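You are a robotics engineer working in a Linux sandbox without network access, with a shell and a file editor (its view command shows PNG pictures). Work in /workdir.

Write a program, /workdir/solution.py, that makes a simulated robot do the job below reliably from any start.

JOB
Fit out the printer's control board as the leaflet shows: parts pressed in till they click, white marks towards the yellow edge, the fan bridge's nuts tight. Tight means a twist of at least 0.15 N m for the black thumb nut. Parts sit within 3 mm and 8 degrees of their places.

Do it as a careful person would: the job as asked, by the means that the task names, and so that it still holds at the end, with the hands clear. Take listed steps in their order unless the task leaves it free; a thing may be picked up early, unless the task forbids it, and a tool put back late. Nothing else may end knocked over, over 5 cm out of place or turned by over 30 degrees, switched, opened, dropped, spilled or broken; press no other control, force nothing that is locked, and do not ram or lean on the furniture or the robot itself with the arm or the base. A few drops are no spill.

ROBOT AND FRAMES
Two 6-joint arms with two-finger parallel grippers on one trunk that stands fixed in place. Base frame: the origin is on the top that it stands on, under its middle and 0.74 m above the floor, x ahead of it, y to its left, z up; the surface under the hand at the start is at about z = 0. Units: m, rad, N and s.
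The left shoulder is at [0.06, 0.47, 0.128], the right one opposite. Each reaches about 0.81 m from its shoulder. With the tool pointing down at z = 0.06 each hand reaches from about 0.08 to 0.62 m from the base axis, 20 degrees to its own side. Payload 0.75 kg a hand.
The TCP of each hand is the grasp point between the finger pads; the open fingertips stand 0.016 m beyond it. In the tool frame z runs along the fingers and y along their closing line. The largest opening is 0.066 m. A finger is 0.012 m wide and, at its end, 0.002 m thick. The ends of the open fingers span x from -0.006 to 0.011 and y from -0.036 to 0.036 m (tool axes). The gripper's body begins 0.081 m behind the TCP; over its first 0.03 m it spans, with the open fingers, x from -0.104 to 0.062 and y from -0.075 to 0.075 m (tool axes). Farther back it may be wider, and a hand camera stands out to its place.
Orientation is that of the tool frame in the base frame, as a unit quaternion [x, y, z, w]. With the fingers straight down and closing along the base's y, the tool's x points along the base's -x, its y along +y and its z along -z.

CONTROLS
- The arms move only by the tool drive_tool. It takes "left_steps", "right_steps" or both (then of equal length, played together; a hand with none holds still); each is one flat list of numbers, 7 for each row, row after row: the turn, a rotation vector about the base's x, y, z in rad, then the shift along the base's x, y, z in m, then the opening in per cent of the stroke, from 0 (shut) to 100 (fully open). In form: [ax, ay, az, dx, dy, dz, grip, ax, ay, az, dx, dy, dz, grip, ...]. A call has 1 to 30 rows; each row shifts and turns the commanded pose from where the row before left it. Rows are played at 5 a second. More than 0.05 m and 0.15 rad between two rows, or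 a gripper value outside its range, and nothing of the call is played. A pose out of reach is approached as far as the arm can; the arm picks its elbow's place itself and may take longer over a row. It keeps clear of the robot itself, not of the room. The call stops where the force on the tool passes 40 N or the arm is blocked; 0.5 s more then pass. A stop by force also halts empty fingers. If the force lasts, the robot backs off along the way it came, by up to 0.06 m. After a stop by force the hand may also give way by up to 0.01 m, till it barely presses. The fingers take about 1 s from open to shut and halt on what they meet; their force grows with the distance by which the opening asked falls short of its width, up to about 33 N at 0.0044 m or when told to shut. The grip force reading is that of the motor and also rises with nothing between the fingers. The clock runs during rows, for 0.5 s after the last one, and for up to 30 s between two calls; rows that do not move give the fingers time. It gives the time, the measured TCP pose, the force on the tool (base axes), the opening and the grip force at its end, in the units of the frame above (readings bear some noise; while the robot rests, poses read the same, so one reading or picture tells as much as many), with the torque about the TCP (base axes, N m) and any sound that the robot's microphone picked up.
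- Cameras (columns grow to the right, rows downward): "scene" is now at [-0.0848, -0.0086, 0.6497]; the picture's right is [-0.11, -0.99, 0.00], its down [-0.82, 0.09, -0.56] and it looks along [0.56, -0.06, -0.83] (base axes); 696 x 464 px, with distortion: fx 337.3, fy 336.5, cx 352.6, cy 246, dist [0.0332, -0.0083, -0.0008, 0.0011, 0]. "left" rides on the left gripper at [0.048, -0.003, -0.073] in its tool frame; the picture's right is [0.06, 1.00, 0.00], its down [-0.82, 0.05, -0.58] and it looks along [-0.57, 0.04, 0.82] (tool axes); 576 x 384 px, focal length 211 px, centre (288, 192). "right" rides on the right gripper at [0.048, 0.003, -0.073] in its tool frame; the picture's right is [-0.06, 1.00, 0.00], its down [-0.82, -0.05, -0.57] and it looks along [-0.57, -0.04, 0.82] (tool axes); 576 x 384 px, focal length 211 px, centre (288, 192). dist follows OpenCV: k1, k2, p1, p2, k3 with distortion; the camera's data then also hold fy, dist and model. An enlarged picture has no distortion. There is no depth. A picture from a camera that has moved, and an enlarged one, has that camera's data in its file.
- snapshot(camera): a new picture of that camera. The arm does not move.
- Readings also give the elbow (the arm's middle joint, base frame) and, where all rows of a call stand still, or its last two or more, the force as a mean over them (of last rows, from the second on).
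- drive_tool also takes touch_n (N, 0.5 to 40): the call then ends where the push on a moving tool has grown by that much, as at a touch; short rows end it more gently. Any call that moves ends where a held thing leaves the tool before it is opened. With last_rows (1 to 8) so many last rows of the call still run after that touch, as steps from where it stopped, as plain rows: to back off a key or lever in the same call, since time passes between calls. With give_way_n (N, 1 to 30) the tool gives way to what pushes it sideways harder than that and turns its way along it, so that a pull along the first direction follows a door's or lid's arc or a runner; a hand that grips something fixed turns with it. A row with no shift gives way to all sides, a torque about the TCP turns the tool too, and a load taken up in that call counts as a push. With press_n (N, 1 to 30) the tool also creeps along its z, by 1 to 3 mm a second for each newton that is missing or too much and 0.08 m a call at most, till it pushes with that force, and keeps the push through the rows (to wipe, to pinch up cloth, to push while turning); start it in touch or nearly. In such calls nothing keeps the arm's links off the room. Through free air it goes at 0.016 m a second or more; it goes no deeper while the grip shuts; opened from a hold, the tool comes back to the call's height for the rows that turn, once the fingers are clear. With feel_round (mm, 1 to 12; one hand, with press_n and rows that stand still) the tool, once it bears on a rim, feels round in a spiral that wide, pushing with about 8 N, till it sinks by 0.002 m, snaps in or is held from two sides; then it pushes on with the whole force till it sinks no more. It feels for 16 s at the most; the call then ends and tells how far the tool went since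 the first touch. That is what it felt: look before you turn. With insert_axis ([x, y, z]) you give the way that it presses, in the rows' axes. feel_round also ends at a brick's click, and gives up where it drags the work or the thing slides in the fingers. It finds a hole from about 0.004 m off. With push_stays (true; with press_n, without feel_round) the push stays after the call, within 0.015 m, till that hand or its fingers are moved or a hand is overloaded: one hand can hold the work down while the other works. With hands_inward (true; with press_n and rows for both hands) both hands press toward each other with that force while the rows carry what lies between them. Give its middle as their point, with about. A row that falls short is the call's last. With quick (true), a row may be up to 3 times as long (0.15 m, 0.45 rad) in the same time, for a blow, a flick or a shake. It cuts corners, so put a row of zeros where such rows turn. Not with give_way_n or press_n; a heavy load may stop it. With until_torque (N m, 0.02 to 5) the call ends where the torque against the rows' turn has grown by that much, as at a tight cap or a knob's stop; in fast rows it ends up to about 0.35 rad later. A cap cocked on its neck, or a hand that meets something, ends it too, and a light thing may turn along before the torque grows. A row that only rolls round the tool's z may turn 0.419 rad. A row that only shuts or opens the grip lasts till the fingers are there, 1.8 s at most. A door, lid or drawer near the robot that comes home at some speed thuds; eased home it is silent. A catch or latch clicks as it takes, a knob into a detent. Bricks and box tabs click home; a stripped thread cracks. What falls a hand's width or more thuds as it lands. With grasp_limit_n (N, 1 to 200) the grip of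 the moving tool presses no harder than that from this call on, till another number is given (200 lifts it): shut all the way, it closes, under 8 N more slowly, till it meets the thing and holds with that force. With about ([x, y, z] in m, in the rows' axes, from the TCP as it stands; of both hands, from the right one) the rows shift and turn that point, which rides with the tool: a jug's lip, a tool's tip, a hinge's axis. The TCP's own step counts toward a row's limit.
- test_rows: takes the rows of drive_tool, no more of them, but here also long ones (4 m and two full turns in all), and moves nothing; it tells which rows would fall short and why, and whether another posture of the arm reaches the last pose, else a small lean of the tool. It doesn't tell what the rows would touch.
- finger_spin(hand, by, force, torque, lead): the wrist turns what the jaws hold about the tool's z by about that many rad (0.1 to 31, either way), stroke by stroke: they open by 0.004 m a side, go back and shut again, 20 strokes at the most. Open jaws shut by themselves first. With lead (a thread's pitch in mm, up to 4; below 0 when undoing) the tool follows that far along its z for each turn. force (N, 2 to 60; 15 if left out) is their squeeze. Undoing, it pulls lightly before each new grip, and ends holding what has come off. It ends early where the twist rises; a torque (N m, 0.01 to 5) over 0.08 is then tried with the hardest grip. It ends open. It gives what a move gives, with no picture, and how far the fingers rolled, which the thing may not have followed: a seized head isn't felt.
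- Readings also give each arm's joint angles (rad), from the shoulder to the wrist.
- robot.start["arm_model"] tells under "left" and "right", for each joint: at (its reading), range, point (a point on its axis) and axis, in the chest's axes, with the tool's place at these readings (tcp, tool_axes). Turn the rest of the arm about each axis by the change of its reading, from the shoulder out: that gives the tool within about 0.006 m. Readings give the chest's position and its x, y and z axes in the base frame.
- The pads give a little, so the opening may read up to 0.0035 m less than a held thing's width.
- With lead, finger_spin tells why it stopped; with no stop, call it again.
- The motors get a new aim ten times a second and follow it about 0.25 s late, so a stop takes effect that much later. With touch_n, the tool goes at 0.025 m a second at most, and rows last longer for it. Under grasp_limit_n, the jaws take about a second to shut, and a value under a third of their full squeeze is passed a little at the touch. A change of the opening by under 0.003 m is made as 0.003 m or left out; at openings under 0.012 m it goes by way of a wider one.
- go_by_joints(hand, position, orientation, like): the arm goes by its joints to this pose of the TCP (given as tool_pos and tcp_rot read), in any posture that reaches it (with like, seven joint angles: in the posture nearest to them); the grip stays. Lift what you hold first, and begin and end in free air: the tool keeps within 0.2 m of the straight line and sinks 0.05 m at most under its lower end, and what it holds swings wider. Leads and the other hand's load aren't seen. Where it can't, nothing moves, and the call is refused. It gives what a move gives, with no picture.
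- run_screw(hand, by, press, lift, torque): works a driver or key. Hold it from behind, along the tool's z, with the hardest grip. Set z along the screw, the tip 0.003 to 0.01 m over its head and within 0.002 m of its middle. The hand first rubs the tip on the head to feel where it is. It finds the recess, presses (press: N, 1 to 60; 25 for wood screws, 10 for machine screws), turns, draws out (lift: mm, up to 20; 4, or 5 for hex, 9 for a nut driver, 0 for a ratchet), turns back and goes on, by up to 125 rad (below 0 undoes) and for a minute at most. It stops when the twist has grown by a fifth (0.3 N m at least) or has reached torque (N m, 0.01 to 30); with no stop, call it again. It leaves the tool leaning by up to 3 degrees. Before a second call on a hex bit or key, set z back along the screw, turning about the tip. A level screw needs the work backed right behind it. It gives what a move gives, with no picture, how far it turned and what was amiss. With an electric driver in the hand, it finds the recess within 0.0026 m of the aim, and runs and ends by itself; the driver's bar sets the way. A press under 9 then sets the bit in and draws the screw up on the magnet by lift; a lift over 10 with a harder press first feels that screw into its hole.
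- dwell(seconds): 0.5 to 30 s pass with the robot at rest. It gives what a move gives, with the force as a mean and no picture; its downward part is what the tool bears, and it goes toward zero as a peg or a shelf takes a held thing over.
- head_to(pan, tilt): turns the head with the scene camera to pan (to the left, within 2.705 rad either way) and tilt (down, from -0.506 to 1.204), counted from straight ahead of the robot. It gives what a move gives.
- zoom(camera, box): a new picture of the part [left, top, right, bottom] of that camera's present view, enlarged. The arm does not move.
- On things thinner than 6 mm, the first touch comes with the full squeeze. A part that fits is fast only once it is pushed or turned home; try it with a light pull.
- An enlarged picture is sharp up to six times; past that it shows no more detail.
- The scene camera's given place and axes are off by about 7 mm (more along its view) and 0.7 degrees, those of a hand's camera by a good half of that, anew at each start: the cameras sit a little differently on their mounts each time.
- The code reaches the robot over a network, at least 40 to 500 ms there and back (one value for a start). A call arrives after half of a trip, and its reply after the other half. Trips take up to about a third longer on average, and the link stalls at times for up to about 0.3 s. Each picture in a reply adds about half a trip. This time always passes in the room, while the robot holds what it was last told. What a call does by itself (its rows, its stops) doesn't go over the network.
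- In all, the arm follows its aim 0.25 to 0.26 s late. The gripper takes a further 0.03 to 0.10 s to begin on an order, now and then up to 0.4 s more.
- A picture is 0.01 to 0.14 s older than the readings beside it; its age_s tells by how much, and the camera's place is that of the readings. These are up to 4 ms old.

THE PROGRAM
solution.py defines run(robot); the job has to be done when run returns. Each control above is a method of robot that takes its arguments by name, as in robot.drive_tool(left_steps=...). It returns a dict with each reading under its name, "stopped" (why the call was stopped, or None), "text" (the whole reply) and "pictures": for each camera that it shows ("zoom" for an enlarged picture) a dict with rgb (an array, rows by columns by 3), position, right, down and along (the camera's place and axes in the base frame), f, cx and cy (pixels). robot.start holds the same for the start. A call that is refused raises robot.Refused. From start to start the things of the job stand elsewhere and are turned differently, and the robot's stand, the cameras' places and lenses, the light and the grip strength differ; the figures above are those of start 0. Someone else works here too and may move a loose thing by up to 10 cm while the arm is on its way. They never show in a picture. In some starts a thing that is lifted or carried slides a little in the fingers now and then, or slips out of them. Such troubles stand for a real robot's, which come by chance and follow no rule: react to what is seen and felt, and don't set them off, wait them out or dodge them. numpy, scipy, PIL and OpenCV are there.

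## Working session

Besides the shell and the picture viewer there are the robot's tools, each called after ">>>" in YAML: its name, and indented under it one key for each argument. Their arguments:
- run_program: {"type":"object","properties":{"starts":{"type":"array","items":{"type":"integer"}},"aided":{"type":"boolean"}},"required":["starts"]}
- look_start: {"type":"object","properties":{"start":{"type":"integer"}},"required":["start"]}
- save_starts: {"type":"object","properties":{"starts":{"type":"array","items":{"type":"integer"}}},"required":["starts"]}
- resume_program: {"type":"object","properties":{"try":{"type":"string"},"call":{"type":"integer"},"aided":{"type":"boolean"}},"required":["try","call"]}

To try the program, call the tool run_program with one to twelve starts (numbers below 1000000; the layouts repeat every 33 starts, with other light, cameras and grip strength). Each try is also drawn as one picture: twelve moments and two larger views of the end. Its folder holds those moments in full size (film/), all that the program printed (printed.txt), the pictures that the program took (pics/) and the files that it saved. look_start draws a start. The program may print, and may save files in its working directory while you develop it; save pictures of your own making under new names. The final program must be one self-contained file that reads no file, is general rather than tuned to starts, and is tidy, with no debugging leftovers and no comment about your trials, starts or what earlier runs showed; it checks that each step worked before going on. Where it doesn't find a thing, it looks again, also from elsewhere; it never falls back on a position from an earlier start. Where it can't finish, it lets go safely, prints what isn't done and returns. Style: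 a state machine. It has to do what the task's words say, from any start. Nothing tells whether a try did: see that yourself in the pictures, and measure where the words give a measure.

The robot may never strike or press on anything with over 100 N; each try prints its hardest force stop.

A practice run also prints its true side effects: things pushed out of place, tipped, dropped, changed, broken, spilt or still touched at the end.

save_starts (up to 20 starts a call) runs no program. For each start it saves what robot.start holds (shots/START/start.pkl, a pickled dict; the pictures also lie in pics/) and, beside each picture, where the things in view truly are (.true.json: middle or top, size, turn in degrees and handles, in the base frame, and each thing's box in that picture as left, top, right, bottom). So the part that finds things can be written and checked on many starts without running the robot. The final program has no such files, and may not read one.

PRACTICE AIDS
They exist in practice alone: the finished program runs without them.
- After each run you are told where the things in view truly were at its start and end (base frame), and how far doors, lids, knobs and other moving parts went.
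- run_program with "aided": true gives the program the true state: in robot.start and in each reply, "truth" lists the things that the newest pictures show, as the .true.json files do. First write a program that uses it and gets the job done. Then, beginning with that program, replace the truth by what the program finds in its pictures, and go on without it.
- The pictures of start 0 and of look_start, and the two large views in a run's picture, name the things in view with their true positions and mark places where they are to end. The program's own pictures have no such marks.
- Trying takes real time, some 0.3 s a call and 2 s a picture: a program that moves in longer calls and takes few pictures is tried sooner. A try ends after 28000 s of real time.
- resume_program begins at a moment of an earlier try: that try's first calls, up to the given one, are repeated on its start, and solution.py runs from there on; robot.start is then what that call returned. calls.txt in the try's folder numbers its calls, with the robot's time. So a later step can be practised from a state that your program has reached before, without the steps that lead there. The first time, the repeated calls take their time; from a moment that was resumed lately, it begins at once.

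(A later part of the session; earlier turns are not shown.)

```bash
cd /workdir; cat src/80_planner.py src/60_room.py
```

```text
# ---------------------------------------------------------------------------------------------
# Planning grasps
# ---------------------------------------------------------------------------------------------

SPARE = 4.5       # how far each finger stands off a part before it closes
RELEASE = 2.5     # and how far it opens to let a fitted part go
HAND_OVER = 1.0   # the cost of passing a part on; all costs are in this measure
FETCHING_OUT = 7.0  # and that of setting it down to take it anew
LUMP = Shape([block(20, 20, (-10, 12), "white")], 4)  # stands for a part that has not been recognised
FINGER_EDGES = np.array([(x0 + back * slope, y0 + back * flare, 16 - back) for back in (0, 1.5, 3, 5, 7, 10, 14, 20, 30, 45)
                         for x0, slope in ((-1.8, -0.36), (8.2, 0.21)) for y0, flare in ((0, 0.1), (1.6, 0.43))]
                        + [(x, y, 16) for x in (0.7, 3.2, 5.7) for y in (0, 1.6)], "f")
PALM_BALLS = np.array([(*middle, radius) for link, middle, radius in ARM_BALLS if link == 6 and middle[2] < -60], "f")


@dataclass
class Grasps:
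    """Poses of the tool in a part's frame, with the widths between the fingers and the costs."""
    tool: np.ndarray
    width: np.ndarray
    cost: np.ndarray
    slant: np.ndarray = None  # by so much the fingers close askew, and turn the part into their line

    def __post_init__(self):
        if self.slant is None:
            self.slant = np.zeros_like(self.cost)

    def __getitem__(self, index):
        return Grasps(*(values[index] for values in vars(self).values()))

    def __len__(self):
        return len(self.cost)

    def __add__(self, other):
        return Grasps(*(np.concatenate(pair) for pair in zip(vars(self).values(), vars(other).values())))

    def dearer(self, cost):
        """Those that stay possible at this further cost."""
        return Grasps(self.tool, self.width, self.cost + cost, self.slant)[np.isfinite(cost)]

    def turned(self, turns):
        """The same holds, for each of some turns that leave the part looking the same."""
        return functools.reduce(Grasps.__add__, [Grasps(S @ self.tool, self.width, self.cost, self.slant) for S in turns])

    def slanted(self, angle):
        return Grasps(self.tool, self.width, self.cost + 4 * abs(angle), np.full(len(self), angle))

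    @property
    def closing(self):
        """The tool's poses while the fingers close."""
        turns = np.broadcast_to(np.eye(4), self.tool.shape).copy()
        turns[..., :3, :3] = spin(0, self.slant)
        return self.tool @ shift(TIP - 3 * Z) @ turns @ shift(3 * Z - TIP)

    def best(self, count):
        return self[np.argsort(self.cost)[:count]]


def seen_from(tools, points):
    """Points in the frames of an array of tools."""
    return (np.asarray(points, "f") - tools[..., None, :3, 3].astype("f")) @ tools[..., :3, :3].astype("f")


def finger_distance(points, width, spare):
    """How far points of the tool's frame lie, at least, from the room that the fingers sweep to take a thing."""
    x, y, back = points[..., 0], np.abs(points[..., 1]) - (width[..., None] / 2).astype("f"), 16 - points[..., 2]
    wide = np.minimum(back, 62)
    sides = np.maximum((-1.8 - 0.36 * wide - x) * 0.94, (x - 8.2 - 0.21 * wide) * 0.98)
    return np.maximum(np.maximum(sides, np.maximum(-back, back - 85)), np.maximum(-y, (y - spare - 1.6 - 0.43 * wide) * 0.92))


def finger_points(points, width):
    """Points given for one shut finger, on both fingers at each of these widths."""
    moved = points + (width[:, None, None] / 2 * Y).astype("f")
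    return np.concatenate([moved, moved * np.array([1, -1, 1], "f")], 1)


def placed(tools, points):
    """Points of each tool's frame in the frame that the tools are given in."""
    return points @ np.swapaxes(tools[..., :3, :3], -1, -2).astype("f") + tools[..., None, :3, 3].astype("f")


@functools.lru_cache(None)
def grasps_of(kind):
    """All ways to pinch a kind of part, the dearer the less of the pads they put on it."""
    pad = np.array([(x, 0, z) for x in np.linspace(-1, 7.4, 7) for z in np.linspace(10.4, 15.6, 7)])
    tools, widths, costs = [], [], []
    for grip, angle, sense in itertools.product(kind.grips + kind.makeshifts, np.arange(24) * 15 * DEG, (-1, 1)):
        low, high, closing = np.array(grip.low, float), np.array(grip.high, float), np.eye(3)[grip.axis]
        R = frame(spin(grip.axis, angle) @ np.roll(closing, 1), sense * closing)
        wide, _, deep = np.abs(R.T) @ (high - low) / 2
        for bite, side in itertools.product((3, 4.2, 6, 8.5, 12, 18, 25), np.arange(-4, 5) * 3.2):
            if abs(side) < wide + 2 and bite < max(13, 2 * deep - 3):
                T = pose(R, (low + high) / 2 + R @ ((side, 0, bite - deep) - TIP))
                inside = np.minimum(carry(T, pad) - low, high - carry(T, pad)).min(1)
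                share = np.mean(np.clip(inside / 1.5, 0, 1))
                if share > 0.16:
                    tools.append(T)
                    widths.append((high - low) @ closing)
                    costs.append(grip.cost + 3 * max(0, 0.5 - share) + 0.2 * (1 - share) + 0.1 * abs(np.sin(2 * angle)))
    grasps = Grasps(np.array(tools), np.array(widths), np.array(costs))
    own = seen_from(grasps.tool, kind.body.points)
    proud = np.abs(own[..., 1]) > grasps.width[:, None] / 2 + 0.3
    free = np.where(proud, finger_distance(own, grasps.width, SPARE), 9).min(1)
    grasps = grasps.dearer(np.where(free > 0.8, 0.3 * np.clip(2 - free, 0, 2), np.inf))
    return grasps.turned(kind.symmetry[:max(1, len(kind.symmetry) // 2)])


def hand_clearance(tools, widths, spare, things):
    """Free room between the hand, in each of these poses, and some things."""
    tips = placed(tools, TIP[None].astype("f"))[:, 0]
    middle = tips.mean(0)
    corners = finger_points(np.array([(x, y, z) for x, z in ((-1.8, 16), (8.2, 16)) for y in (0, spare + 1.6)]
                                     + [(x, spare + 18.8, -24) for x in (-16.2, 16.7)], "f"), widths)
    corners, palm = placed(tools, corners), placed(tools, PALM.corners[None].astype("f"))
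    free, edges = np.full(len(tools), 20.0), [np.zeros((0, 3))]
    for shape, place in things:
        distance = shape.distance(carry(inverse(place), middle))
        if distance < 80:
            free = np.minimum(free, shape.distance(carry(inverse(place), corners)).min(1))
        if distance < 200 and carry(place, shape.hull)[:, 2].max() > middle[2] + 10:
            free = np.minimum(free, shape.distance(carry(inverse(place), palm)).min(1) - 6)
        if distance < 200:
            edges.append(carry(place, shape.points))
    edges = np.vstack(edges)
    away, above = np.linalg.norm(edges[:, :2] - middle[:2], axis=1), edges[:, 2] - tips[:, 2].min()
    close, high = edges[(above > -8) & (away < 45 + 1.5 * above) & (away < 110)], edges[(above > 25) & (away < 200)][::3]
    for k in range(0, len(tools), 200):
        some = slice(k, k + 200)
        if len(close):
            free[some] = np.minimum(free[some], finger_distance(seen_from(tools[some], close), widths[some], spare).min(1))
        if len(high):
            free[some] = np.minimum(free[some], PALM.distance(seen_from(tools[some], high)).min(1) - 6)
    return free


def sharing_cost(first, second):
    """For each pair of grasps, the cost of two hands holding the part like that at once."""
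    cost = np.full((len(first), len(second)), np.inf)
    a, b = np.nonzero(first.tool[:, :3, 2] @ second.tool[:, :3, 2].T < np.cos(68 * DEG))
    palms = [placed(grasps.tool, PALM_BALLS[None, :, :3]) for grasps in (first, second)]
    edges = [placed(grasps.tool, finger_points(FINGER_EDGES, grasps.width)) for grasps in (first, second)]
    for k in range(0, len(a), 3000):
        i, j = a[k:k + 3000], b[k:k + 3000]
        free = finger_distance(seen_from(second.tool[j], edges[0][i]), second.width[j], SPARE).min(1)
        i, j, free = i[free > 0.7], j[free > 0.7], free[free > 0.7]
        free = np.minimum(free, finger_distance(seen_from(first.tool[i], edges[1][j]), first.width[i], SPARE).min(1))
        apart = np.linalg.norm(palms[0][i, :, None] - palms[1][j, None], axis=-1) - PALM_BALLS[:, 3] - PALM_BALLS[:, 3:]
        free = np.minimum(free, apart.min((1, 2)) / 4)
        opposed = np.maximum(0, -(first.tool[i, :3, 2] * second.tool[j, :3, 2]).sum(1) - 0.5)
        cost[i, j] = np.where(free > 0.7, 0.5 * np.clip(2.7 - free, 0, 2) + opposed, np.inf)
    return cost


def strain(postures):
    """The cost of working in these postures: near the joints' limits, stretched, or with a straight wrist."""
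    cost = (4 * np.maximum(0, 0.2 - leeway(postures)) + 3 * np.maximum(0, 0.7 - postures[..., 4])
            + 1.5 * np.maximum(0, 1 - postures[..., 2]) + 10 * np.maximum(0, 0.7 - postures[..., 2]))
    return np.where((leeway(postures) > 0.02) & (postures[..., 2] > 0.45), cost, np.inf)


def lean(tools):
    return np.arccos(np.clip(-tools[..., 2, 2], -1, 1))


def tippiness(kind, grasps):
    """How readily a part that is pushed on its stem swings round between the fingers: lever by footing."""
    foot = kind.shape.hull[kind.shape.hull[:, 2] < 0.1 - kind.stem]
    footing = np.ptp(unit(np.cross(grasps.tool[:, :3, 1], Z)) @ foot.T, axis=1) / 2
    return ((grasps.tool @ (*TIP, 1))[:, 2] + kind.stem) / (footing + 2)


class Planner:
    """Finds the cheapest way to get a part from where it is into a hand that can fit it at its seat."""

    def __init__(self, bench, kind, seat):
        self.bench, self.room, self.kind, self.seat = bench, bench.room, kind, shift(seat)
        self.whim = 0.0  # after a failure, costs are shaken by this much to give another plan a chance
        self.targets = {}

    def reach_cost(self, arm, tools):
        postures = backward(arm.name, tools)
        cost = np.maximum(strain(postures), strain(backward(arm.name, tools @ shift(-20 * Z))))
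        fine = np.isfinite(cost)
        cost[fine] += np.where(self.room.clearance(arm, postures[fine], True, LINKS) > 5, 0, np.inf)
        return cost + RANDOM.uniform(0, self.whim, len(cost))

    def fitting(self, arm, grasps):
        """The grasps with which an arm can fit the part, at what that costs."""
        bench, kind = self.bench, self.kind
        grasps = grasps[lean(grasps.tool) < 33 * DEG]
        tools = bench.board @ self.seat @ grasps.tool
        if kind is NUT:  # the wrist turns it, upright, and from the far end of its range if it can
            reach = {name: norm((bench.board @ self.seat)[:2, 3] - shoulder[:2]) for name, shoulder in SHOULDERS.items()}
            cost = (0.5 * (lean(grasps.tool) / (7 * DEG)) ** 2 + 0.2 * np.linalg.norm(grasps.tool[:, :2, 3], axis=1)
                    + 0.06 * (backward(arm.name, tools)[:, 5] - JOINT_LOW[5])
                    + (np.inf if reach[arm.name] > max(545, min(reach.values())) else 0))
        else:
            off_centre = np.linalg.norm((grasps.tool @ (*(TIP - 3 * Z), 1))[:, :2], axis=1)
            elbow = backward(arm.name, shift((kind.stem + 10) * Z) @ tools)[:, 2]
            cost = (0.5 * (lean(grasps.tool) / (12 * DEG)) ** 2 + (0.03 if kind is BRIDGE else 0.1) * off_centre
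                    + 0.25 * np.maximum(0, tippiness(kind, grasps) - 3) + np.where(elbow > 0.56, 7 * np.maximum(0, 0.9 - elbow), np.inf))
        end_on = np.maximum(0, 20 * DEG - np.arccos(unit((grasps.tool @ arm.mount)[:, :3, 3])[:, 2])) * kind.shape.high[2] / 8
        grasps = grasps.dearer(cost + end_on + self.reach_cost(arm, tools))
        if len(grasps) == 0:
            return grasps
        things = [(BOARD_BODY, bench.board)] + bench.mounted()
        begun, home = (hand_clearance(bench.board @ self.seat @ shift(lift * Z) @ grasps.tool, grasps.width, RELEASE, things)
                       for lift in (max(2.0, kind.stem - 3), -1.0))
        return grasps.dearer(np.where(begun > 0.8, 0.25 * np.clip(3 - begun, 0, 3) + 0.15 * np.clip(1 - home, 0, 3), np.inf))

    def obstacles(self, part, rise=0.0):
        """The things that stand about on the bench."""
        bench = self.bench
        things = [(HOLDERS, shift(rise * Z) @ bench.mat), (BOARD_BODY, bench.board), (LEAFLET, bench.leaflet)]
        things += [(MAST, np.eye(4)), (BASES, np.eye(4))] + bench.mounted()
        things += [(other.kind.body, other.pose) for other in bench.parts if other is not part]
        return things + [(LUMP, shift(spot.at)) for spot in bench.spots
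                         if spot.area > 120 and spot.at[2] < 30 and norm(spot.at - part.middle) > 25]

    def picking(self, arm, part, slant):
        """The grasps with which an arm can pick the part up, at what that costs."""
        bench, grasps = self.bench, grasps_of(self.kind)
        grasps = grasps.slanted(slant) + grasps.slanted(-slant) if slant else grasps
        grasps = grasps[lean(part.pose @ grasps.closing) < 52 * DEG]
        tools = part.pose @ grasps.closing
        start = carry(inverse(bench.board), part.middle)
        blind = BOARD_BODY.cast(start, (inverse(bench.board) @ tools @ arm.mount)[:, :3, 3] - start)[0] < 1
        grasps = grasps.dearer(0.6 * (lean(tools) / (45 * DEG)) ** 2 + 1.5 * blind + self.reach_cost(arm, tools)).best(900)
        if len(grasps) == 0:
            return grasps
        rise = np.clip(bench.afloat(self.kind, part.pose, bench.floors()), -5, 3)
        tools = part.pose @ grasps.closing
        floor = hand_clearance(tools, grasps.width, SPARE, [(shape, shift(rise * Z) @ place) for shape, place in bench.floors()])
        free = hand_clearance(tools, grasps.width, SPARE, self.obstacles(part, rise))
        return grasps.dearer(np.where((floor > 0) & (free > -2), 0.2 * np.clip(1.5 - floor, 0, 2) + 0.3 * np.clip(3 - free, 0, 5)
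                                      + 2 * (free < 0), np.inf))

    def goals(self, arm, detour):
        """Grasps that an arm may take over, with the cost from there on: to fit the part, or to pass it back."""
        if (arm, detour) not in self.targets:
            grasps = grasps_of(self.kind)
            if detour:
                ends, between = self.goals(self.bench.rig.other(arm), False).best(30), grasps.dearer(RANDOM.uniform(0, 0.25, len(grasps))).best(300)
                onward = (sharing_cost(between, ends) + ends.cost).min(1, initial=np.inf)
                self.targets[arm, detour] = between.dearer(HAND_OVER + onward).best(150)
            else:
                self.targets[arm, detour] = self.fitting(arm, grasps).best(80)
        return self.targets[arm, detour]

    def onward(self, arm, holds, bound):
        """The cheapest way on from one of these holds: its cost, the hold, and the other hand's grasp, if it takes over."""
        turned = holds.turned(self.kind.symmetry)
        direct = self.fitting(arm, turned).best(1)
        best = (bound, None, None)
        if len(direct) and direct.cost[0] < bound:
            k = np.abs(turned.tool - direct.tool[0]).sum((1, 2)).argmin()
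            best = (direct.cost[0], holds[k % len(holds)], None)
        holds = holds.best(150)
        for detour in (False, True):
            if best[0] > holds.cost.min() + (1 + detour) * HAND_OVER:
                goals = self.goals(self.bench.rig.other(arm), detour)
                cost = holds.cost[:, None] + HAND_OVER + sharing_cost(holds, goals) + goals.cost
                if cost.size and cost.min() < best[0]:
                    i, j = np.unravel_index(cost.argmin(), cost.shape)
                    best = (cost[i, j], holds[i], goals[j])
        return best

    def first_grasp(self, part):
        """The arm that picks the part up, and its grasp. A part that is hemmed in is first only fetched out."""
        best, choice = np.inf, None
        for slant in (0, 14 * DEG, 27 * DEG, 40 * DEG):
            for arm in sorted(self.bench.rig.arms, key=lambda arm: norm(SHOULDERS[arm.name] - part.middle)):
                holds = self.picking(arm, part, slant) if best > 3.5 + 4 * slant or not slant else []
                if len(holds):
                    cost, hold, _ = self.onward(arm, holds, min(best, holds.cost.min() + FETCHING_OUT))
                    if hold is None:
                        hold = holds.best(1)[0]
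                        cost = hold.cost + FETCHING_OUT
                    if cost < best:
                        best, choice = cost, (arm, hold)
        if choice is None:
            raise Trouble(f"there is no way to take the {self.kind.name}")
        return choice

    def hold(self, part):
        return Grasps(inverse(part.place)[None], np.array([part.holder.opening + 1.2]), np.zeros(1))

    def best_seat(self, part):
        """The held part's pose in the board's frame when it is fitted, whichever way round suits the arm."""
        costs = [self.fitting(part.holder, self.hold(part).turned([S])).cost.min(initial=np.inf) for S in self.kind.symmetry]
        return self.seat @ self.kind.symmetry[np.argmin(costs)]

    def resting_place(self, part):
        """A tool pose that sets the held part down in the open, as flat as the hand lets it."""
        bench, arm, count = self.bench, part.holder, 400
        faces = ConvexHull(self.kind.body.hull).equations[:, :3] @ part.place[:3, :3].T
        tools = np.tile(np.eye(4), (count, 1, 1))
        downs = np.vstack([Z, faces[faces[:, 2] > np.cos(45 * DEG)]])
        choice = RANDOM.integers(len(downs), size=count)
        tools[:, :3, :3] = spin(2, RANDOM.uniform(-np.pi, np.pi, count)) @ np.array([align(down, -Z) for down in downs])[choice]
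        tools[:, :2, 3] = RANDOM.uniform((130, -330), (480, 330), (count, 2))
        lowest = placed(tools, carry(part.place, self.kind.body.hull)[None])[..., 2].min(1)
        tips = placed(tools, finger_points(FINGER_EDGES, np.full(count, arm.opening + 2 * RELEASE)))[..., 2].min(1)
        edge = MAT.distance(carry(inverse(bench.mat), tools[:, :3, 3] * (1, 1, 0) + 4 * Z))
        tools[:, 2, 3] = np.where(edge < 0, carry(bench.mat, MAT.high)[2], 0) + 1 - np.minimum(lowest, tips)
        middles = placed(tools, carry(part.place, self.kind.shape.middle)[None, None])[:, 0]
        free = np.min([shape.distance(carry(inverse(place), middles)) for shape, place in self.obstacles(part)], 0) - self.kind.shape.radius
        board = BOARD_BODY.distance(carry(inverse(bench.board), middles))
        rim = np.abs(np.abs(carry(inverse(bench.mat), middles)[:, :2]) - MAT.high[:2]).min(1)
        cost = (np.maximum(0, 45 - free) / 10 + np.maximum(0, 90 - board) / 15 + np.maximum(0, lowest - tips) / 4 + 0.5 * (choice == 0)
                + 2 * (rim < self.kind.shape.radius) + np.abs(middles[:, 1]) / 300 + lean(tools) + self.reach_cost(arm, tools))
        if not np.isfinite(cost).any():
            raise Trouble(f"there is no room for the {self.kind.name}")
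        return tools[cost.argmin()]

    def meeting(self, part, grasp):
        """The giver's posture for a hand-over: low, beside the board, and easy for both arms."""
        giver, count = part.holder, 6000
        taker, hold = self.bench.rig.other(giver), inverse(part.place)
        poses = np.tile(np.eye(4), (count, 1, 1))
        poses[:, :3, :3] = Rotation.from_quat(RANDOM.normal(size=(count, 4))).as_matrix()
        poses[:, :3, 3] = RANDOM.uniform((140, -140, 80), (300, 140, 220), (count, 3))
        poses = poses[(lean(poses @ hold) < 105 * DEG) & (lean(poses @ grasp.tool) < 105 * DEG)]
        cost = poses[:, 2, 3] / 150 + np.clip(carry(inverse(self.bench.board), poses[:, :3, 3])[:, 0] + 110, 0, 50) / 50
        for arm, tool in ((giver, hold), (taker, grasp.tool)):
            for back in (0, 55):
                postures = backward(arm.name, poses @ tool @ shift(-back * Z))
                cost += strain(postures) / 2 + np.maximum(0, np.abs(postures[:, [0, 3]]) - (1.55, 1)) @ (1, 0.1)
                fine = np.isfinite(cost)
                poses, postures, cost = poses[fine], postures[fine], cost[fine]
                free = self.room.clearance(arm, postures, True)
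                cost += np.where(free > 8, np.maximum(0, 35 - free) / 50, np.inf)
        theirs, radii = arm_balls(taker, backward(taker.name, poses @ grasp.tool), grasp.width)
        postures = backward(giver.name, poses @ hold)
        own, own_radii = arm_balls(giver, postures, giver.opening)
        apart = np.linalg.norm(own[:, :, None] - theirs[:, None], axis=-1) - own_radii[:, None] - radii
        cost += np.where(np.minimum(apart[:, LINKS].min((1, 2)), apart[:, :, LINKS].min((1, 2))) > 15, 0, np.inf)
        if not np.isfinite(cost).any():
            raise Trouble("the hands cannot meet")
        return postures[cost.argmin()]
# ---------------------------------------------------------------------------------------------
# Ways through the room
# ---------------------------------------------------------------------------------------------

# Balls that cover an arm: link, middle, radius.
ARM_BALLS = ([(1, (0, 0, z), 55) for z in (100, 200)] + [(2, (0, 0, z), 52) for z in (0, 70, 140)]
             + [(2, (0, 0, z), 42) for z in (200, 250, 300)]
             + [(6, (0, 0, -150), 45), (6, (3, 0, -2), 24), (6, (2, 0, -40), 38), (6, (52, 0, -80), 22)]
             + [(6, (x, 0, -120), 36) for x in (-45, -82)] + [(6, (0, y, -92), 33) for y in (-52, 0, 52)])
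LINKS = slice(0, 9)  # the balls down to the wrist

TABLE = Shape([block(3000, 3000, (-100, 0), "white")], 500)
CLUTTER = Shape([block(3000, 3000, (-100, 32), "white")], 500)
# The bench's walls, and its far corners, where other things are kept.
SURROUNDINGS = Shape([block((740, 900), 1700, (0, 900), "white")]
                     + [solid for side in (-1, 1) for solid in (block(1800, about(side * 900, 100), (0, 900), "white"),
                                                                block((535, 740), about(side * 740, 230), (0, 170), "white"),
                                                                block((630, 740), about(side * 550, 200), (0, 100), "white"))], 500)
MAST = Shape([column(5, 0, 50, (0, 16), "black"), block((-45, 35), 50, (0, 130), "black"),
              block((-60, 10), 44, (130, 480), "black")], 6)
HEAD = Shape([block((-160, 30), 150, (460, 760), "black"), block((-110, 30), 70, (130, 480), "black")], 50)
BASES = Shape([solid for x, y, _ in SHOULDERS.values() for solid in (
    column(x, y, 106, (0, 22), "black"), column(x, y, 76, (22, 150), "black"), block((-130, 0), about(y, 130), (0, 60), "black"))], 6)
FITTED_BOARD = Shape([block((-70, 72), 220, (-60, 40), "metal"), block((20, 68), 220, (0, 54), "metal")], 50)
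LEAFLET = Shape([(np.array([(x, y, z) for x, z in ((0, 0), (170, 300), (340, 0)) for y in (-218, 218)], float), "white", 0.0)], 8)


def arm_balls(arm, postures, opening):
    """Middles and radii of balls that cover an arm and what it holds, for an array of postures."""
    chain = links(arm.name, postures)
    balls = ARM_BALLS + [(6, (3, side * (opening / 2 + 6), z), radius) for side in (-1, 1) for z, radius in ((4, 15), (-42, 32))]
    if arm.load is not None:
        body, held = arm.load.kind.body, arm.load.place
        size = body.high - body.low
        count = int(size.max() / np.sort(size)[1] + 0.5)
        long = np.eye(3)[size.argmax()] * size.max()
        balls = balls + [(6, carry(held, body.middle + long * ((k + 0.5) / count - 0.5)), norm(size - long * (1 - 1 / count)) / 2)
                         for k in range(count)]
    middles = [chain[link][..., :3, :3] @ np.array(middle, float) + chain[link][..., :3, 3] for link, middle, _ in balls]
    return np.stack(middles, -2), np.array([radius for _, _, radius in balls], float)


class Room:
    """Plans the arms' ways round the board, the leaflet, the camera's mast and each other."""

    def __init__(self, rig):
        self.rig = rig
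        self.obstacles = [(shape, np.eye(4)) for shape in (CLUTTER, SURROUNDINGS, MAST, HEAD)]

    def furnish(self, board, leaflet):
        self.obstacles[4:] = [(FITTED_BOARD, board), (LEAFLET, leaflet)]

    def clearance(self, arm, postures, alone=False, balls=slice(None)):
        """Free room round the arm, or round some of its balls, in each of these postures."""
        middles, radii = arm_balls(arm, postures, max(arm.opening, arm.grip))
        free = np.min([shape.distance(carry(inverse(place), middles)) for shape, place in self.obstacles], 0)
        near_base = np.linalg.norm(middles[..., 8:, :2] - SHOULDERS[arm.name][:2], axis=-1) - 95
        free[..., 8:] = np.minimum(free[..., 8:], np.maximum(near_base, middles[..., 8:, 2] - 330))
        if not alone:
            other = self.rig.other(arm)
            theirs, their_radii = arm_balls(other, other.joints, other.opening)
            free = np.minimum(free, (np.linalg.norm(middles[..., None, :] - theirs, axis=-1) - their_radii).min(-1))
        return (free - radii)[..., balls].min(-1)

    @staticmethod
    def leg(arm, start, end):
        """Postures from one to another, a row apart, slower at both ends."""
        probe = forward(arm.name, np.linspace(start, end, 9))
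        steps = np.array([gap(a, b) for a, b in zip(probe, probe[1:])])
        rows = 8 * max(np.linalg.norm(steps[:, :3], axis=1).max() / 0.135, np.linalg.norm(steps[:, 3:], axis=1).max() / 40,
                       np.abs(end - start).max() / 8 / 0.2)
        pace = np.r_[0.5, np.ones(int(rows)), 0.5, 0.2]
        return start + np.outer(np.cumsum(pace) / pace.sum(), end - start)

    def is_free(self, arm, start, end, room):
        """Whether the way keeps so much room, or at least gains room as it leaves its ends."""
        count = int(np.abs(end - start) @ [14, 14, 10, 6, 6, 4]) + 3
        free = self.clearance(arm, np.linspace(start, end, count))
        gain = room / 8 * np.arange(count) - 2
        return bool((free >= np.minimum(room, np.minimum(free[0] + gain, free[-1] + gain[::-1]))).all())

    def route(self, arm, goal):
        """The postures to pass on the way to a goal, ending with it. Free ways are grown from both ends till they meet."""
        start = arm.joints
        if self.is_free(arm, start, goal, 20):
            return [goal]

        def length(*postures):
            return sum(np.linalg.norm((a - b) * [3, 3, 2.5, 1, 1, 0.7], axis=-1) for a, b in zip(postures, postures[1:]))

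        raised = [backward(arm.name, shift(lift * Z - back * T[:3, 2]) @ T) for T in forward(arm.name, [start, goal])
                  for lift, back in ((50, 0), (0, 60), (110, 0), (60, 60), (170, 0))]
        seeds = [a + (b - a) * share for a, b in ((start, goal), (arm.home, goal), (arm.home, start)) for share in (0.3, 0.7)]
        trees = [[start]], [[goal]]
        for room in (20, 20, 18, 16, 14, 12, 10, 8):
            stops = np.vstack(raised + [arm.home] + [seed + RANDOM.normal(size=(20, 6)) * [0.2, 0.25, 0.3, 0.3, 0.3, 0.3] for seed in seeds])
            stops = stops[(leeway(stops) > 0) & (stops[:, 2] > 0.45) & (self.clearance(arm, stops) > room)]
            for stop in stops[np.argsort(length(start, stops, goal))]:
                links_to = [[tree[0]] + sorted(tree[1:], key=lambda way: length(way[-1], stop))[:2] for tree in trees]
                there, back = (next((way for way in ways if self.is_free(arm, way[-1], stop, room)), None) for ways in links_to)
                if there and back:
                    return self.shortened(arm, there + [stop] + back[::-1], room)
                for tree, way in zip(trees, (there, back)):
                    tree += [way + [stop]] if way else []
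            seeds = [tree[k][-1] for tree in trees for k in RANDOM.integers(len(tree), size=6 if len(tree) == min(map(len, trees)) else 2)]
        raise Trouble("there is no free way")

    def shortened(self, arm, way, room):
        """The stops of a way that cannot be left out, after its first."""
        onward = next((k for k in range(len(way) - 1, 1, -1) if self.is_free(arm, way[0], way[k], room)), 1)
        return [way[onward]] + (self.shortened(arm, way[onward:], room) if onward < len(way) - 1 else [])

    def travel(self, arm, goal):
        """Takes the arm to a posture."""
        for _ in range(2):
            stops = [arm.joints] + self.route(arm, goal)
            self.rig.lead(arm, np.vstack([self.leg(arm, a, b) for a, b in zip(stops, stops[1:])]))
            if norm(gap(arm.tool, forward(arm.name, goal))[3:]) < 25 and np.abs(arm.joints - goal).max() < 0.5:
                return
        raise Trouble("the arm did not get there")

    def approach(self, arm, goal, *offsets):
        """Travels to the first reachable one of some offsets from a tool pose, and goes on straight from there."""
        for offset in offsets:
            stop = backward(arm.name, shift(offset) @ goal)
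            if leeway(stop) > 0.03 and stop[2] > 0.42:
                self.travel(arm, stop)
                return self.rig.move(arm, goal)
        self.travel(arm, backward(arm.name, goal))
```

```bash
cd /workdir; cat dev/debug.py dev/lib.py dev/ins.py dev/pushes.py; cat src/55_calibration.py
```

```text
# development aids, appended to the program
import pickle as _pickle, time as _time, sys as _sys
_sys.path.insert(0,'/workdir/dev')
np.set_printoptions(precision=2,suppress=True,linewidth=170)
_LOG=open('log.txt','w',buffering=1); _CLOCK=[0.0,0]
_VERBOSE=[False]; _LAST=[]; _PIC=[]
def say(*a): print('[%4.0f #%d]'%tuple(_CLOCK),*a,file=_LOG)
def _wrap(cls,name,after=None,before=None):
    f=getattr(cls,name)
    def g(self,*a,**k):
        if before: before(self,*a,**k)
        r=f(self,*a,**k)
        if after: after(r,self,*a,**k)
        return r
    setattr(cls,name,g)
def _called(r,self,control,**k):
    _CLOCK[0]=r['clock']; _CLOCK[1]+=1
    if 'truth' in r: TRUTH[:]=r['truth']
    extra=[l for l in r['text'].split('\n') if not l.startswith(('clock','left_','right_','chest','head pan','left joints','right joints','truth'))]
    if r['stopped'] or extra: say('   reply',control,r['stopped'],' | '.join(extra)[:400])
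    _pickle.dump(dict(n=_CLOCK[1],control=control,args=k,clock=r['clock'],stopped=r['stopped'],arms={a.name:dict(motors=a.motors,joints=a.joints,aim=a.aim,tool=a.tool,force=a.force,torque=np.array(r[a.name+'_torque']),opening=a.opening) for a in self.arms}),_CALLS); _CALLS.flush()
TRUTH=[]; _CALLS=open('calls.pkl','wb')
_wrap(Rig,'call',_called)
_wrap(Rig,'ask',lambda r,s,c,**k: c in('zoom','snapshot') and 'heard' in r['text'] and say('   reply',c,[l for l in r['text'].split('\n') if 'heard' in l]))
def _developed(P,self,shot):
    _CLOCK[1]+=1; P.number=_CLOCK[1]; P.white=self.white; P.cam=self.name; _PIC[:]=[P]
_wrap(Camera,'develop',_developed)
def _name(shape):
    for k,v in globals().items():
        for o in (v.values() if isinstance(v,dict) else v if isinstance(v,list) else [v]):
            if o is shape: return k
            if isinstance(o,Kind) and o.shape is shape: return o.name
    return 'other'
def _tracked(fit,self,T,spread,pivot=None,*a,**k):
    P=self.picture; pv=self.shape.middle if pivot is None else pivot; g=twice(T).T@gap(T,fit.pose,pv); sd=np.sqrt(np.diag(fit.covariance))
    if _VERBOSE[0]: say('   track',getattr(P,'cam',''),getattr(P,'number',''),_name(self.shape),'e %.2f c %.2f seen %.0f'%(fit.edges,fit.colour,fit.seen),'moved',g[:3]/DEG,g[3:],'sd',sd[:3]/DEG,sd[3:])
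    _LAST[:]=[fit,self]
_wrap(Matcher,'track',_tracked)
# state saving for resumed runs
def _known():
    out={}
    for k,v in globals().items():
        for n,o in (v.items() if isinstance(v,dict) else enumerate(v) if isinstance(v,list) else [(None,v)]):
            if k.startswith('_'): continue
            if isinstance(o,(Kind,Shape)): out[(k,n)]=o
            if isinstance(o,Kind):
                for j,g in enumerate(o.grips): out[(k,n,j)]=g
    for k,v in globals().items():
        if isinstance(v,type) and v.__module__==Shape.__module__ : out[('class',k)]=v
    return out
def save(b,tag):
    known={id(o):k for k,o in _known().items()}; rb=(b.bench if hasattr(b,'bench') else b).rig.robot; known[id(rb)]='robot'
    class Pk(_pickle.Pickler):
        def persistent_id(self,o): return known.get(id(o))
        def reducer_override(self,o):
            if isinstance(o,Picture): return (type(o),(o.rgb[:1,:1],o.focal,o.centre,o.camera),{'size':o.size})
            if isinstance(o,Planner): return (type(o),(o.bench,o.kind,o.seat[:3,3]))
            return NotImplemented
    with open('state_%s.pkl'%tag,'wb') as f: Pk(f).dump((b,SAG,list(_CLOCK),list(TRUTH)))
    say('saved',tag)
def load(robot,path):
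    known=_known(); known['robot']=robot
    class Up(_pickle.Unpickler):
        def persistent_load(self,k): return known[k]
    b,sag,clock,truth=Up(open('/workdir/runs/'+path,'rb')).load(); SAG[:]=sag; _CLOCK[:]=clock; TRUTH[:]=truth
    for a in getattr(b,'rig').arms:
        if not hasattr(a,'command'): a.command=forward(a.name,a.motors)[:3,:3]
    return b
_PICS=open('pics.pkl','wb')
def keep(P,tag,**k): _pickle.dump(dict(tag=tag,n=P.number,cam=P.cam,white=P.white,focal=P.focal,centre=P.centre,camera=P.camera,jpg=cv2.imencode('.jpg',np.clip(P.rgb*P.white+0.5,0,255).astype('u1'),[1,97,cv2.IMWRITE_JPEG_SAMPLING_FACTOR,cv2.IMWRITE_JPEG_SAMPLING_FACTOR_444])[1],**k),_PICS); _PICS.flush()
def report(b):
    c=b.calibration; sd=np.sqrt(np.diag(c.covariance)); u=np.r_[[1/DEG]*3,1,1,1]
    say('board',c.board[:3,3],turn_vector(c.board[:3,:3])/DEG,'sd',sd[c.slots['board']]*u)
    for a in b.rig.arms: say(a.name,a.offsets/DEG,'sd',sd[c.slots[a.name+' joints']]/DEG,'mount',a.mount[:3,3],'sd',sd[c.slots[a.name]]*u,a.white)

def _hid(h): return [(s.solids,p) for s,p in h]
def _watch(f):
    def g(self,camera,part,angle,distance,picture=None,astray=np.eye(4)):
        before=part.pose; cov=part.covariance; fits=[]; tr=Matcher.track
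        def t(m,*a,**k): r=tr(m,*a,**k); fits.append(r); return r
        Matcher.track=t
        try: r=f(self,camera,part,angle,distance,picture,astray)
        finally: Matcher.track=tr
        fit=min(fits,key=lambda q:np.abs(camera.pose@q.pose-part.pose).sum()); P=picture or _PIC[0]; flip=angle_between(before,part.pose)>2.5 and part.kind.flip is not None
        b=before@part.kind.flip if flip else before; m=part.kind.shape.middle; ray=unit(part.middle-camera.pose[:3,3]); own=ray@part.pose[:3,:3]
        d=gap(b,part.pose if r else camera.pose@fit.pose,m); raw=gap(part.pose,camera.pose@fit.pose,m)
        say('  watch',camera.name,part.kind.name,'OK' if r else 'BAD','e %.2f c %.2f seen %.0f sure %.0f'%(fit.edges,fit.colour,fit.seen,part.sure),'FLIP'*flip,'turned %.1f side %.1f depth %.1f (raw %+.1f %.1fdeg) sd %.1f'%(norm(d[:3])/DEG,norm(d[3:]-ray*(d[3:]@ray)),d[3:]@ray,raw[3:]@ray,norm(raw[:3])/DEG,np.sqrt(own@part.covariance[3:,3:]@own)))
        keep(P,'watch' if r else 'BAD',T=inverse(camera.pose)@part.pose if r else fit.pose,kind=part.kind.name,prior=inverse(camera.pose)@before,cov=cov,doubt=(angle,distance),hidden=_hid(self.covers(camera,part,astray)))
        return r
    return g
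Bench.watch=_watch(Bench.watch)
def _ground(f):
    def g(self,part):
        h=self.afloat(part.kind,part.pose,self.floors()); f(self,part); say('  afloat %.1f -> %.1f'%(h,self.afloat(part.kind,part.pose,self.floors())))
    return g
Bench.ground=_ground(Bench.ground)
def _compared(r,s,part,taker):
    fit,m=_LAST; E=inverse(part.holder.pose)@taker.tool; d=gap(np.eye(4),inverse(E)@fit.pose,TIP)
    say('  hands e %.2f seen %.0f'%(fit.edges,fit.seen),d[:3]/DEG,d[3:],'sd',np.sqrt(np.diag(fit.covariance))[3:]); keep(m.picture,'hands',T=fit.pose,prior=E,opening=taker.opening,kind='hand',hidden=_hid(m.hidden))
_wrap(Bench,'compare_hands',_compared)
def _locate(f):
    def g(picture,kind,near,hidden):
        fit=f(picture,kind,near,hidden); T=picture.camera@fit.pose
        say('  locate',kind.name,'e %.2f c %.2f seen %.0f score %.0f'%(fit.edges,fit.colour,fit.seen,fit.score),carry(T,kind.shape.middle),'tilt %.0f'%(np.arccos(T[2,2])/DEG))
        keep(picture,'locate' if fit.good else 'no',T=fit.pose,kind=kind.name,near=near,hidden=_hid(hidden)); return fit
    return g
locate=_locate(locate)
def _state(name):
    f=getattr(Job,name)
    def g(self):
        if name=='begin_part': save(self,str(len(self.bench.fitted)))
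        if name in ('insert','lay_bridge','start_nut','tighten'): save(self,name+str(len(self.bench.fitted)))
        say('STATE',name,self.todo[0][0].name if self.todo else '','cpu %.0f'%_time.process_time())
        try: return f(self)
        except Trouble as t: say('TROUBLE',t); raise
    g.__name__=name; setattr(Job,name,g)
for _n in 'prepare locate_bridge begin_part find pick inspect hand_over insert release check press recover give_up finish lay_bridge check_bridge start_nut screw tighten check_nut check_again put_down'.split():
    if hasattr(Job,_n): _state(_n)
_wrap(Finder,'examine',before=lambda s,spot:say(' examine',spot))
_wrap(Finder,'examine_bridge',lambda r,s,spot:(say(' bridge',spot,'e %.2f c %.2f'%(_LAST[0].edges,_LAST[0].colour),[p.middle for p in s.bench.parts if p.kind is BRIDGE]),keep(_PIC[0],'bridge',T=inverse(_PIC[0].camera)@s.bench.parts[-1].pose if s.bench.parts else _LAST[0].pose,kind=BRIDGE.name)))
_wrap(Finder,'look_around',lambda r,s,t:(say(' look around',t),keep(_PIC[0],'around')))
_wrap(Finder,'survey',lambda r,s:say(' survey',' '.join('%s(%.0f,%.0f):%.0f'%(q.colour,*q.at[:2],q.area) for q in s.bench.spots)))
_COST=[0]; _wrap(Planner,'onward',lambda r,*a:_COST.__setitem__(0,r[0]))
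def _g(g): return 'None' if g is None else 'z %s y %s tip %s w %.1f c %.2f'%(g.tool[:3,2],g.tool[:3,1],carry(g.tool,TIP),g.width,g.cost)
_wrap(Planner,'first_grasp',lambda r,s,part:say(' first grasp',r[0].name,_g(r[1]),'lean %.0f slant %.0f'%(lean(part.pose@r[1].tool)/DEG,r[1].slant/DEG)))
_wrap(Job,'inspect',lambda r,s:say(' next grasp (%.1f)'%_COST[0],_g(s.grasp),'| held',_g(s.planner.hold(s.part)[0])))
Job.inspect.__name__='inspect'
_wrap(Planner,'meeting',lambda r,s,part,g:say(' meeting',forward(part.holder.name,r)[:3,3],r))
_wrap(Rig,'set_grip',lambda r,s,arm,o,**k:say('  grip',arm.name,'%.1f -> %.1f'%(o,arm.opening)))
_wrap(Rig,'settle',lambda r,s,arm,goal,across=0,along=0,tries=0,points=(TIP,):say('  settled',r,twice(goal).T@gap(goal,arm.tool,np.mean(points,0))*np.r_[[1/DEG]*3,1,1,1]))
_SOCKET=[]
def _sighted(S,s,*a):
    _SOCKET[:]=[S,s]; t,a=s.offset(S); fit=_LAST[0]; d=gap(s.bench.board@s.seat,S)
    say('  sight e %.2f seen %.0f'%(fit.edges,fit.seen),'board off',d[:3]/DEG,d[3:],'=> turn',t/DEG,'end',a); keep(_LAST[1].picture,'board',T=fit.pose,kind='board',hidden=_hid(_LAST[1].hidden))
_wrap(Job,'sight',_sighted)
def _pushed(r,s,arm,point,forces,sways=None):
    e=''
    if _SOCKET and _SOCKET[1].part is not None and _SOCKET[1].part.holder is arm: t,a=_SOCKET[1].offset(_SOCKET[0]); e='turn %s end %s'%(t/DEG,a)
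    say('  push %.0f'%norm(forces[-1]),'F',arm.force,e or carry(arm.tool,TIP),'open %.1f'%arm.opening)
_wrap(Rig,'push',_pushed)
_wrap(Job,'see_placed',lambda r,s,*a:say('  placed e %.2f'%_LAST[0].edges,s.offset(r)[0]/DEG,s.offset(r)[1],'board',s.bench.board[:2,3]))
_wrap(Rig,'roll',lambda r,s,arm,angle,*a,**k:say('  roll %.2f'%angle,r,'q6 %.2f T %.2f'%(arm.motors[5],arm.torque[2]),'F',arm.force,'tcp',arm.tool[:3,3],'lean %.1f'%(lean(arm.tool)/DEG),'elbow %.2f'%arm.joints[2]))
def _deadline(s,*a,**k):
    if _CLOCK[0]>DEADLINE[0]: raise SystemExit('deadline')
DEADLINE=[3600]; _wrap(Rig,'relax',before=_deadline); _wrap(Room,'travel',before=_deadline)
_wrap(Job,'misfit',lambda r,s:say('  sits',r[:3]/DEG,r[3:]))
def verdict(job):
    rig=job.rig; P=rig.scene.close_up(carry(job.bench.board,BOARD.hull*1.2)); keep(P,'end'); r=rig.robot.snapshot(camera='scene'); T=r.get('truth')
    if T:
        T=T.get('things',T) if isinstance(T,dict) else T; B=[t for t in T if t['name']=='fan bridge'][0]; a=B['yaw']; a=(a+90+90)%180-90
        for t in T:
            d=spin(2,-a*DEG)@(1000*(np.array(t['centre'])-B['centre']))+(44,0,0); say('TRUE',t['name'],d.round(1),'yaw %.0f tilt %.0f'%((t['yaw']-a+180)%360-180,t.get('tilt',0)))
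    import resource; say('END clicks',rig.clicks,'todo',len(job.todo),'cpu %.0f'%_time.process_time(),'mem',resource.getrusage(0).ru_maxrss//1024)
def run(robot):
    job=Job(robot); job.run(job.prepare); verdict(job)
import sys,pickle,time,glob,json; sys.path.insert(0,'/workdir/dev')
for _f in sorted(glob.glob('/workdir/src/*.py')): exec(compile(open(_f).read(),_f,'exec'))
from mont import mont,lab
np.set_printoptions(precision=2,suppress=True,linewidth=160)
def show(pic,scale=1,gamma=0.75): return cv2.resize((np.clip(pic.rgb[:,:,::-1]*0.85,0,1)**gamma*255).astype('u1'),None,fx=scale,fy=scale,interpolation=cv2.INTER_CUBIC)
def over(im,shape,pic,T,scale=1,colour=(255,255,0),size=10):
    s=shape.sight(inverse(T)[:3,3],np.array([[0,0,1.]]),1,None,3000); Pc=carry(T,s.edge)
    for u in (pic.project(Pc[Pc[:,2]>5])+.5)*scale-.5:
        if np.abs(u).max()<5000: cv2.circle(im,tuple(int(x) for x in np.round(u*16)),size,colour,-1,cv2.LINE_AA,4)
    return im
def draw(shape,pic,T,scale=1): return over(show(pic,scale),shape,pic,T,scale)
def tool_of(r,h): return pose(Rotation.from_quat(r[h+'_tcp_rot']).as_matrix(),1000*np.array(r[h+'_tool_pos']))
def stream(path):
    out=[]
    with open(path,'rb') as f:
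        while True:
            try: out.append(pickle.load(f))
            except EOFError: return out
class Lazy(dict):
    def __missing__(self,k):
        if k!='P': raise KeyError(k)
        return Picture((self['rgb'] if 'rgb' in self else cv2.imdecode(self['jpg'],1)).astype('f')/np.asarray(self['white'],'f'),self['focal'],self['centre'],self['camera'])
def pics(run):
    out=stream('/workdir/runs/%s/pics.pkl'%run)
    return [Lazy(d) for d in out]
KIND={k.name:k for v in list(globals().values()) for k in (v.values() if isinstance(v,dict) else v if isinstance(v,list) else [v]) if isinstance(k,Kind)}
def sheet(run,sel=None,cols=4,w=440,out='v/a.png'):
    L=pics(run); ims=[]
    for k,d in enumerate(L):
        if sel is not None and not (sel(d) if callable(sel) else d['n'] in sel): continue
        im=show(d['P'])
        if 'T' in d: over(im,BOARD if d['kind']=='board' else finger_ends(d['opening']) if d['kind']=='hand' else KIND[d['kind']].shape,d['P'],d['T'])
        ims.append(lab(im,'#%d %s'%(d['n'],d['tag'])))
    cv2.imwrite('/workdir/'+out,mont(ims,cols,w)); print(len(L),'pictures')
def state(path):
    known={}
    for k,v in list(globals().items()):
        if k.startswith('_'): continue
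        for n,o in (v.items() if isinstance(v,dict) else enumerate(v) if isinstance(v,list) else [(None,v)]):
            if isinstance(o,(Kind,Shape)): known[(k,n)]=o
            if isinstance(o,Kind):
                for j,g in enumerate(o.grips): known[(k,n,j)]=g
        if isinstance(v,type): known[('class',k)]=v
    known['robot']=None
    class Up(pickle.Unpickler):
        def persistent_load(self,k): return known[k]
    b,sag,clock,truth=Up(open('/workdir/runs/'+path,'rb')).load(); SAG[:]=sag
    return b
def rect(d,origin,u,v,half=13,s=14,gamma=0.6,T=None):
    P=d['P']; g=np.arange(-half*s,half*s)/s; pts=np.array(origin)+g[None,:,None]*np.array(u)+g[:,None,None]*np.array(v)
    px=P.project(carry(d['T'] if T is None else T,pts)).astype('f'); im=cv2.remap(show(P,gamma=gamma),px,None,cv2.INTER_CUBIC)
    for k in range(-half,half+1):
        c=(0,0,255) if k%5==0 else (255,255,0); L=10 if k%5==0 else 5; x=(k+half)*s
        cv2.line(im,(x,half*s-L),(x,half*s+L),c); cv2.line(im,(half*s-L,x),(half*s+L,x),c)
    return lab(im,'#%d'%d['n'])
_SHAPES={}
def hid(d):
    out=[]
    for s,p in d['hidden']:
        key=(len(s),round(float(sum(np.abs(c[0]).sum() for c in s)),2))
        if key not in _SHAPES: _SHAPES[key]=Shape(s,3)
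        out.append((_SHAPES[key],p))
    return out
import sys,re,glob
# per insertion: hand, number of landings, first lines
for run in sys.argv[1:]:
    out=[]; cur=None
    for l in open('/workdir/runs/%s/log.txt'%run):
        m=re.match(r'\[ *(\d+) #(\d+)\] +(.*)',l)
        if not m: continue
        t,n,s=m.groups()
        if s.startswith('STATE'):
            if s.split()[1] in('insert','lay_bridge','start_nut'): cur=[' '.join(s.split()[2:-2]),t,0,'?',0]; out.append(cur)
            else: cur=None
        elif cur:
            if s.startswith('push 4'): cur[2]+=1
            if s.startswith('watch'): cur[3]=s.split()[1][0]
            if s.startswith('settled False'): cur[4]+=1
    print(run,'; '.join('%s@%s %s%d%s'%(c[0].replace(' terminal block','B').replace(' driver','D').replace(' fuse','F').replace(' module',''),c[1],c[3],c[2],'!'*c[4]) for c in out if c[2]!=1 and c[0]!='fan bridge' or c[4]),' [%d]'%len(out))
import re,sys,numpy as np
np.set_printoptions(precision=1,suppress=True,linewidth=200)
V=lambda l,k='end':np.array(re.search(k+r' \[(.*?)\]',l)[1].split(),float)
seqs=[]
for run in sys.argv[1:]:
    st='';cur=None;last=None
    for l in open('/workdir/runs/%s/log.txt'%run):
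        if 'STATE' in l:
            if cur: cur['rel']='release' in l
            st=l.split('STATE')[1].split(' cpu')[0]; cur=None
        if 'insert' not in st: continue
        if 'sight' in l: last=V(l); cur=None
        if 'snap' in l and cur: cur['snap']=True
        m=re.search(r'push (\d+) F',l)
        if m and m[1]!='4':
            if cur is None: cur=dict(kind=st[8:],first=last,p=[],snap=False,rel=False,run=run[-2:]); seqs.append(cur)
            cur['p'].append(V(l))
K={}
for s in seqs: K.setdefault(s['kind'].split()[-1],[]).append(s)
for k,S in K.items():
    g=[s for s in S if s['snap']]; b=[s for s in S if not s['snap']]
    lat=np.array([np.hypot(*s['first'][:2]) for s in g]); 
    print(k,'ok',len(g),'lateral first',np.percentile(lat,(50,90,100)),'first z',np.percentile([s['first'][2] for s in g],(0,50,100)),'deepest before click',np.percentile([min([s['first'][2]]+[p[2] for p in s['p'][:-1]]) for s in g],(0,10,50)),'at click',np.percentile([s['p'][-1][2] for s in g],(0,50,100)),'n',np.bincount([len(s['p']) for s in g])[1:],'slide',np.percentile([max(np.hypot(*(p-s['first'])[:2]) for p in s['p'][:-1] or [s['first']]) for s in g],(90,100)))
    print('    bad',' '.join('(%.1f|%s%s)'%(np.hypot(*s['first'][:2]),','.join('%.0f'%p[2] for p in [s['first']]+s['p']),'R'*s['rel']) for s in b))
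# ---------------------------------------------------------------------------------------------
# Calibration
# ---------------------------------------------------------------------------------------------

JOINT_PLAY = np.array([1, 1, 1.2, 2.5, 2.5, 3]) / 1000  # rad by which a joint may stand off its calibrated reading


class Calibration:
    """Kalman filter for the board's pose, the cameras' mounts and the offsets of the arms' joints."""

    def __init__(self, rig, board):
        self.rig, self.board = rig, board
        doubts = {"board": [0.002, 0.002, 0.05, 15, 15, 3], "scene": [0.012] * 3 + [8] * 3, "sag": [0, .002, .003, .02, .02, .02]}
        for arm in rig.arms:
            doubts[arm.name], doubts[arm.name + " joints"] = [0.007] * 3 + [3] * 3, [0.025, 0.02, 0.025, 0.05, 0.05, 0.05]
        self.slots = {name: slice(6 * k, 6 * k + 6) for k, name in enumerate(doubts)}
        self.covariance = np.diag(np.ravel(list(doubts.values())) ** 2)

    def model(self, camera, point, joints=None):
        """How the board seems to move at a point, for errors in the unknowns; and the covariance from joint play."""
        H, noise, eye = np.zeros((6, len(self.covariance))), np.diag([1e-4] * 3 + [0.05] * 3) ** 2, camera.pose
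        if camera is not self.rig.scene:
            joints = camera.joints if joints is None else joints
            effects, eye = joint_effects(camera.name, joints, point), forward(camera.name, joints) @ camera.mount
            H[:, self.slots[camera.name + " joints"]] = -effects
            H[:, self.slots["sag"]] = -effects * gravity_loads(camera.name, joints)
            noise = noise + (effects * JOINT_PLAY ** 2) @ effects.T
        H[:, self.slots[camera.name]] = -lever(point - eye[:3, 3]) @ twice(eye)
        H[:, self.slots["board"]] = lever(point - self.board[:3, 3])
        return H, noise

    def spread(self, camera, pivot):
        """Doubt about where the camera will see the board, in the board's axes."""
        H, noise = self.model(camera, carry(self.board, pivot))
        axes = twice(self.board)
        return np.linalg.cholesky(axes.T @ (H @ self.covariance @ H.T + noise) @ axes)

    def gain(self, arm, joints):
        """How much a look at the board from this posture would tell."""
        H, noise = self.model(arm, self.board[:3, 3], joints)
        return np.linalg.slogdet(np.eye(6) + H @ self.covariance @ H.T @ np.linalg.inv(noise + np.diag([4e-6] * 3 + [0.1] * 3)))[1]

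    def see_board(self, camera, fit, pivot):
        total = np.zeros(len(self.covariance))
        for _ in range(3):
            H, noise = self.model(camera, carry(self.board, pivot))
            noise = noise + twice(self.board) @ fit.covariance @ twice(self.board).T
            K = self.covariance @ H.T @ np.linalg.inv(H @ self.covariance @ H.T + noise)
            step = K @ (gap(self.board, camera.pose @ fit.pose, pivot) + H @ total) - total
            total += step
            self.apply(step)
        self.covariance -= K @ H @ self.covariance

    def see_fingers(self, arm, fit):
        expected = inverse(arm.mount)
        H = np.zeros((6, len(self.covariance)))
        H[:, self.slots[arm.name]] = -lever(carry(expected, TIP))
        noise = twice(expected) @ (fit.covariance + np.diag([0.008] * 3 + [0.15] * 3) ** 2) @ twice(expected).T
        K = self.covariance @ H.T @ np.linalg.inv(H @ self.covariance @ H.T + noise)
        self.apply(K @ gap(expected, fit.pose, TIP))
        self.covariance -= K @ H @ self.covariance

    def allow_board_shift(self, distance):
        self.covariance[self.slots["board"], self.slots["board"]] += np.diag([0, 0, distance / 150, distance, distance, 0]) ** 2

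    def apply(self, step):
        self.board = nudge(step[self.slots["board"]], self.board[:3, 3]) @ self.board
        for camera in self.rig.arms + [self.rig.scene]:
            camera.mount = camera.mount @ nudge(step[self.slots[camera.name]], np.zeros(3))
        SAG[:] += step[self.slots["sag"]]
        for arm in self.rig.arms:
            arm.offsets += step[self.slots[arm.name + " joints"]]
            arm.update()
```

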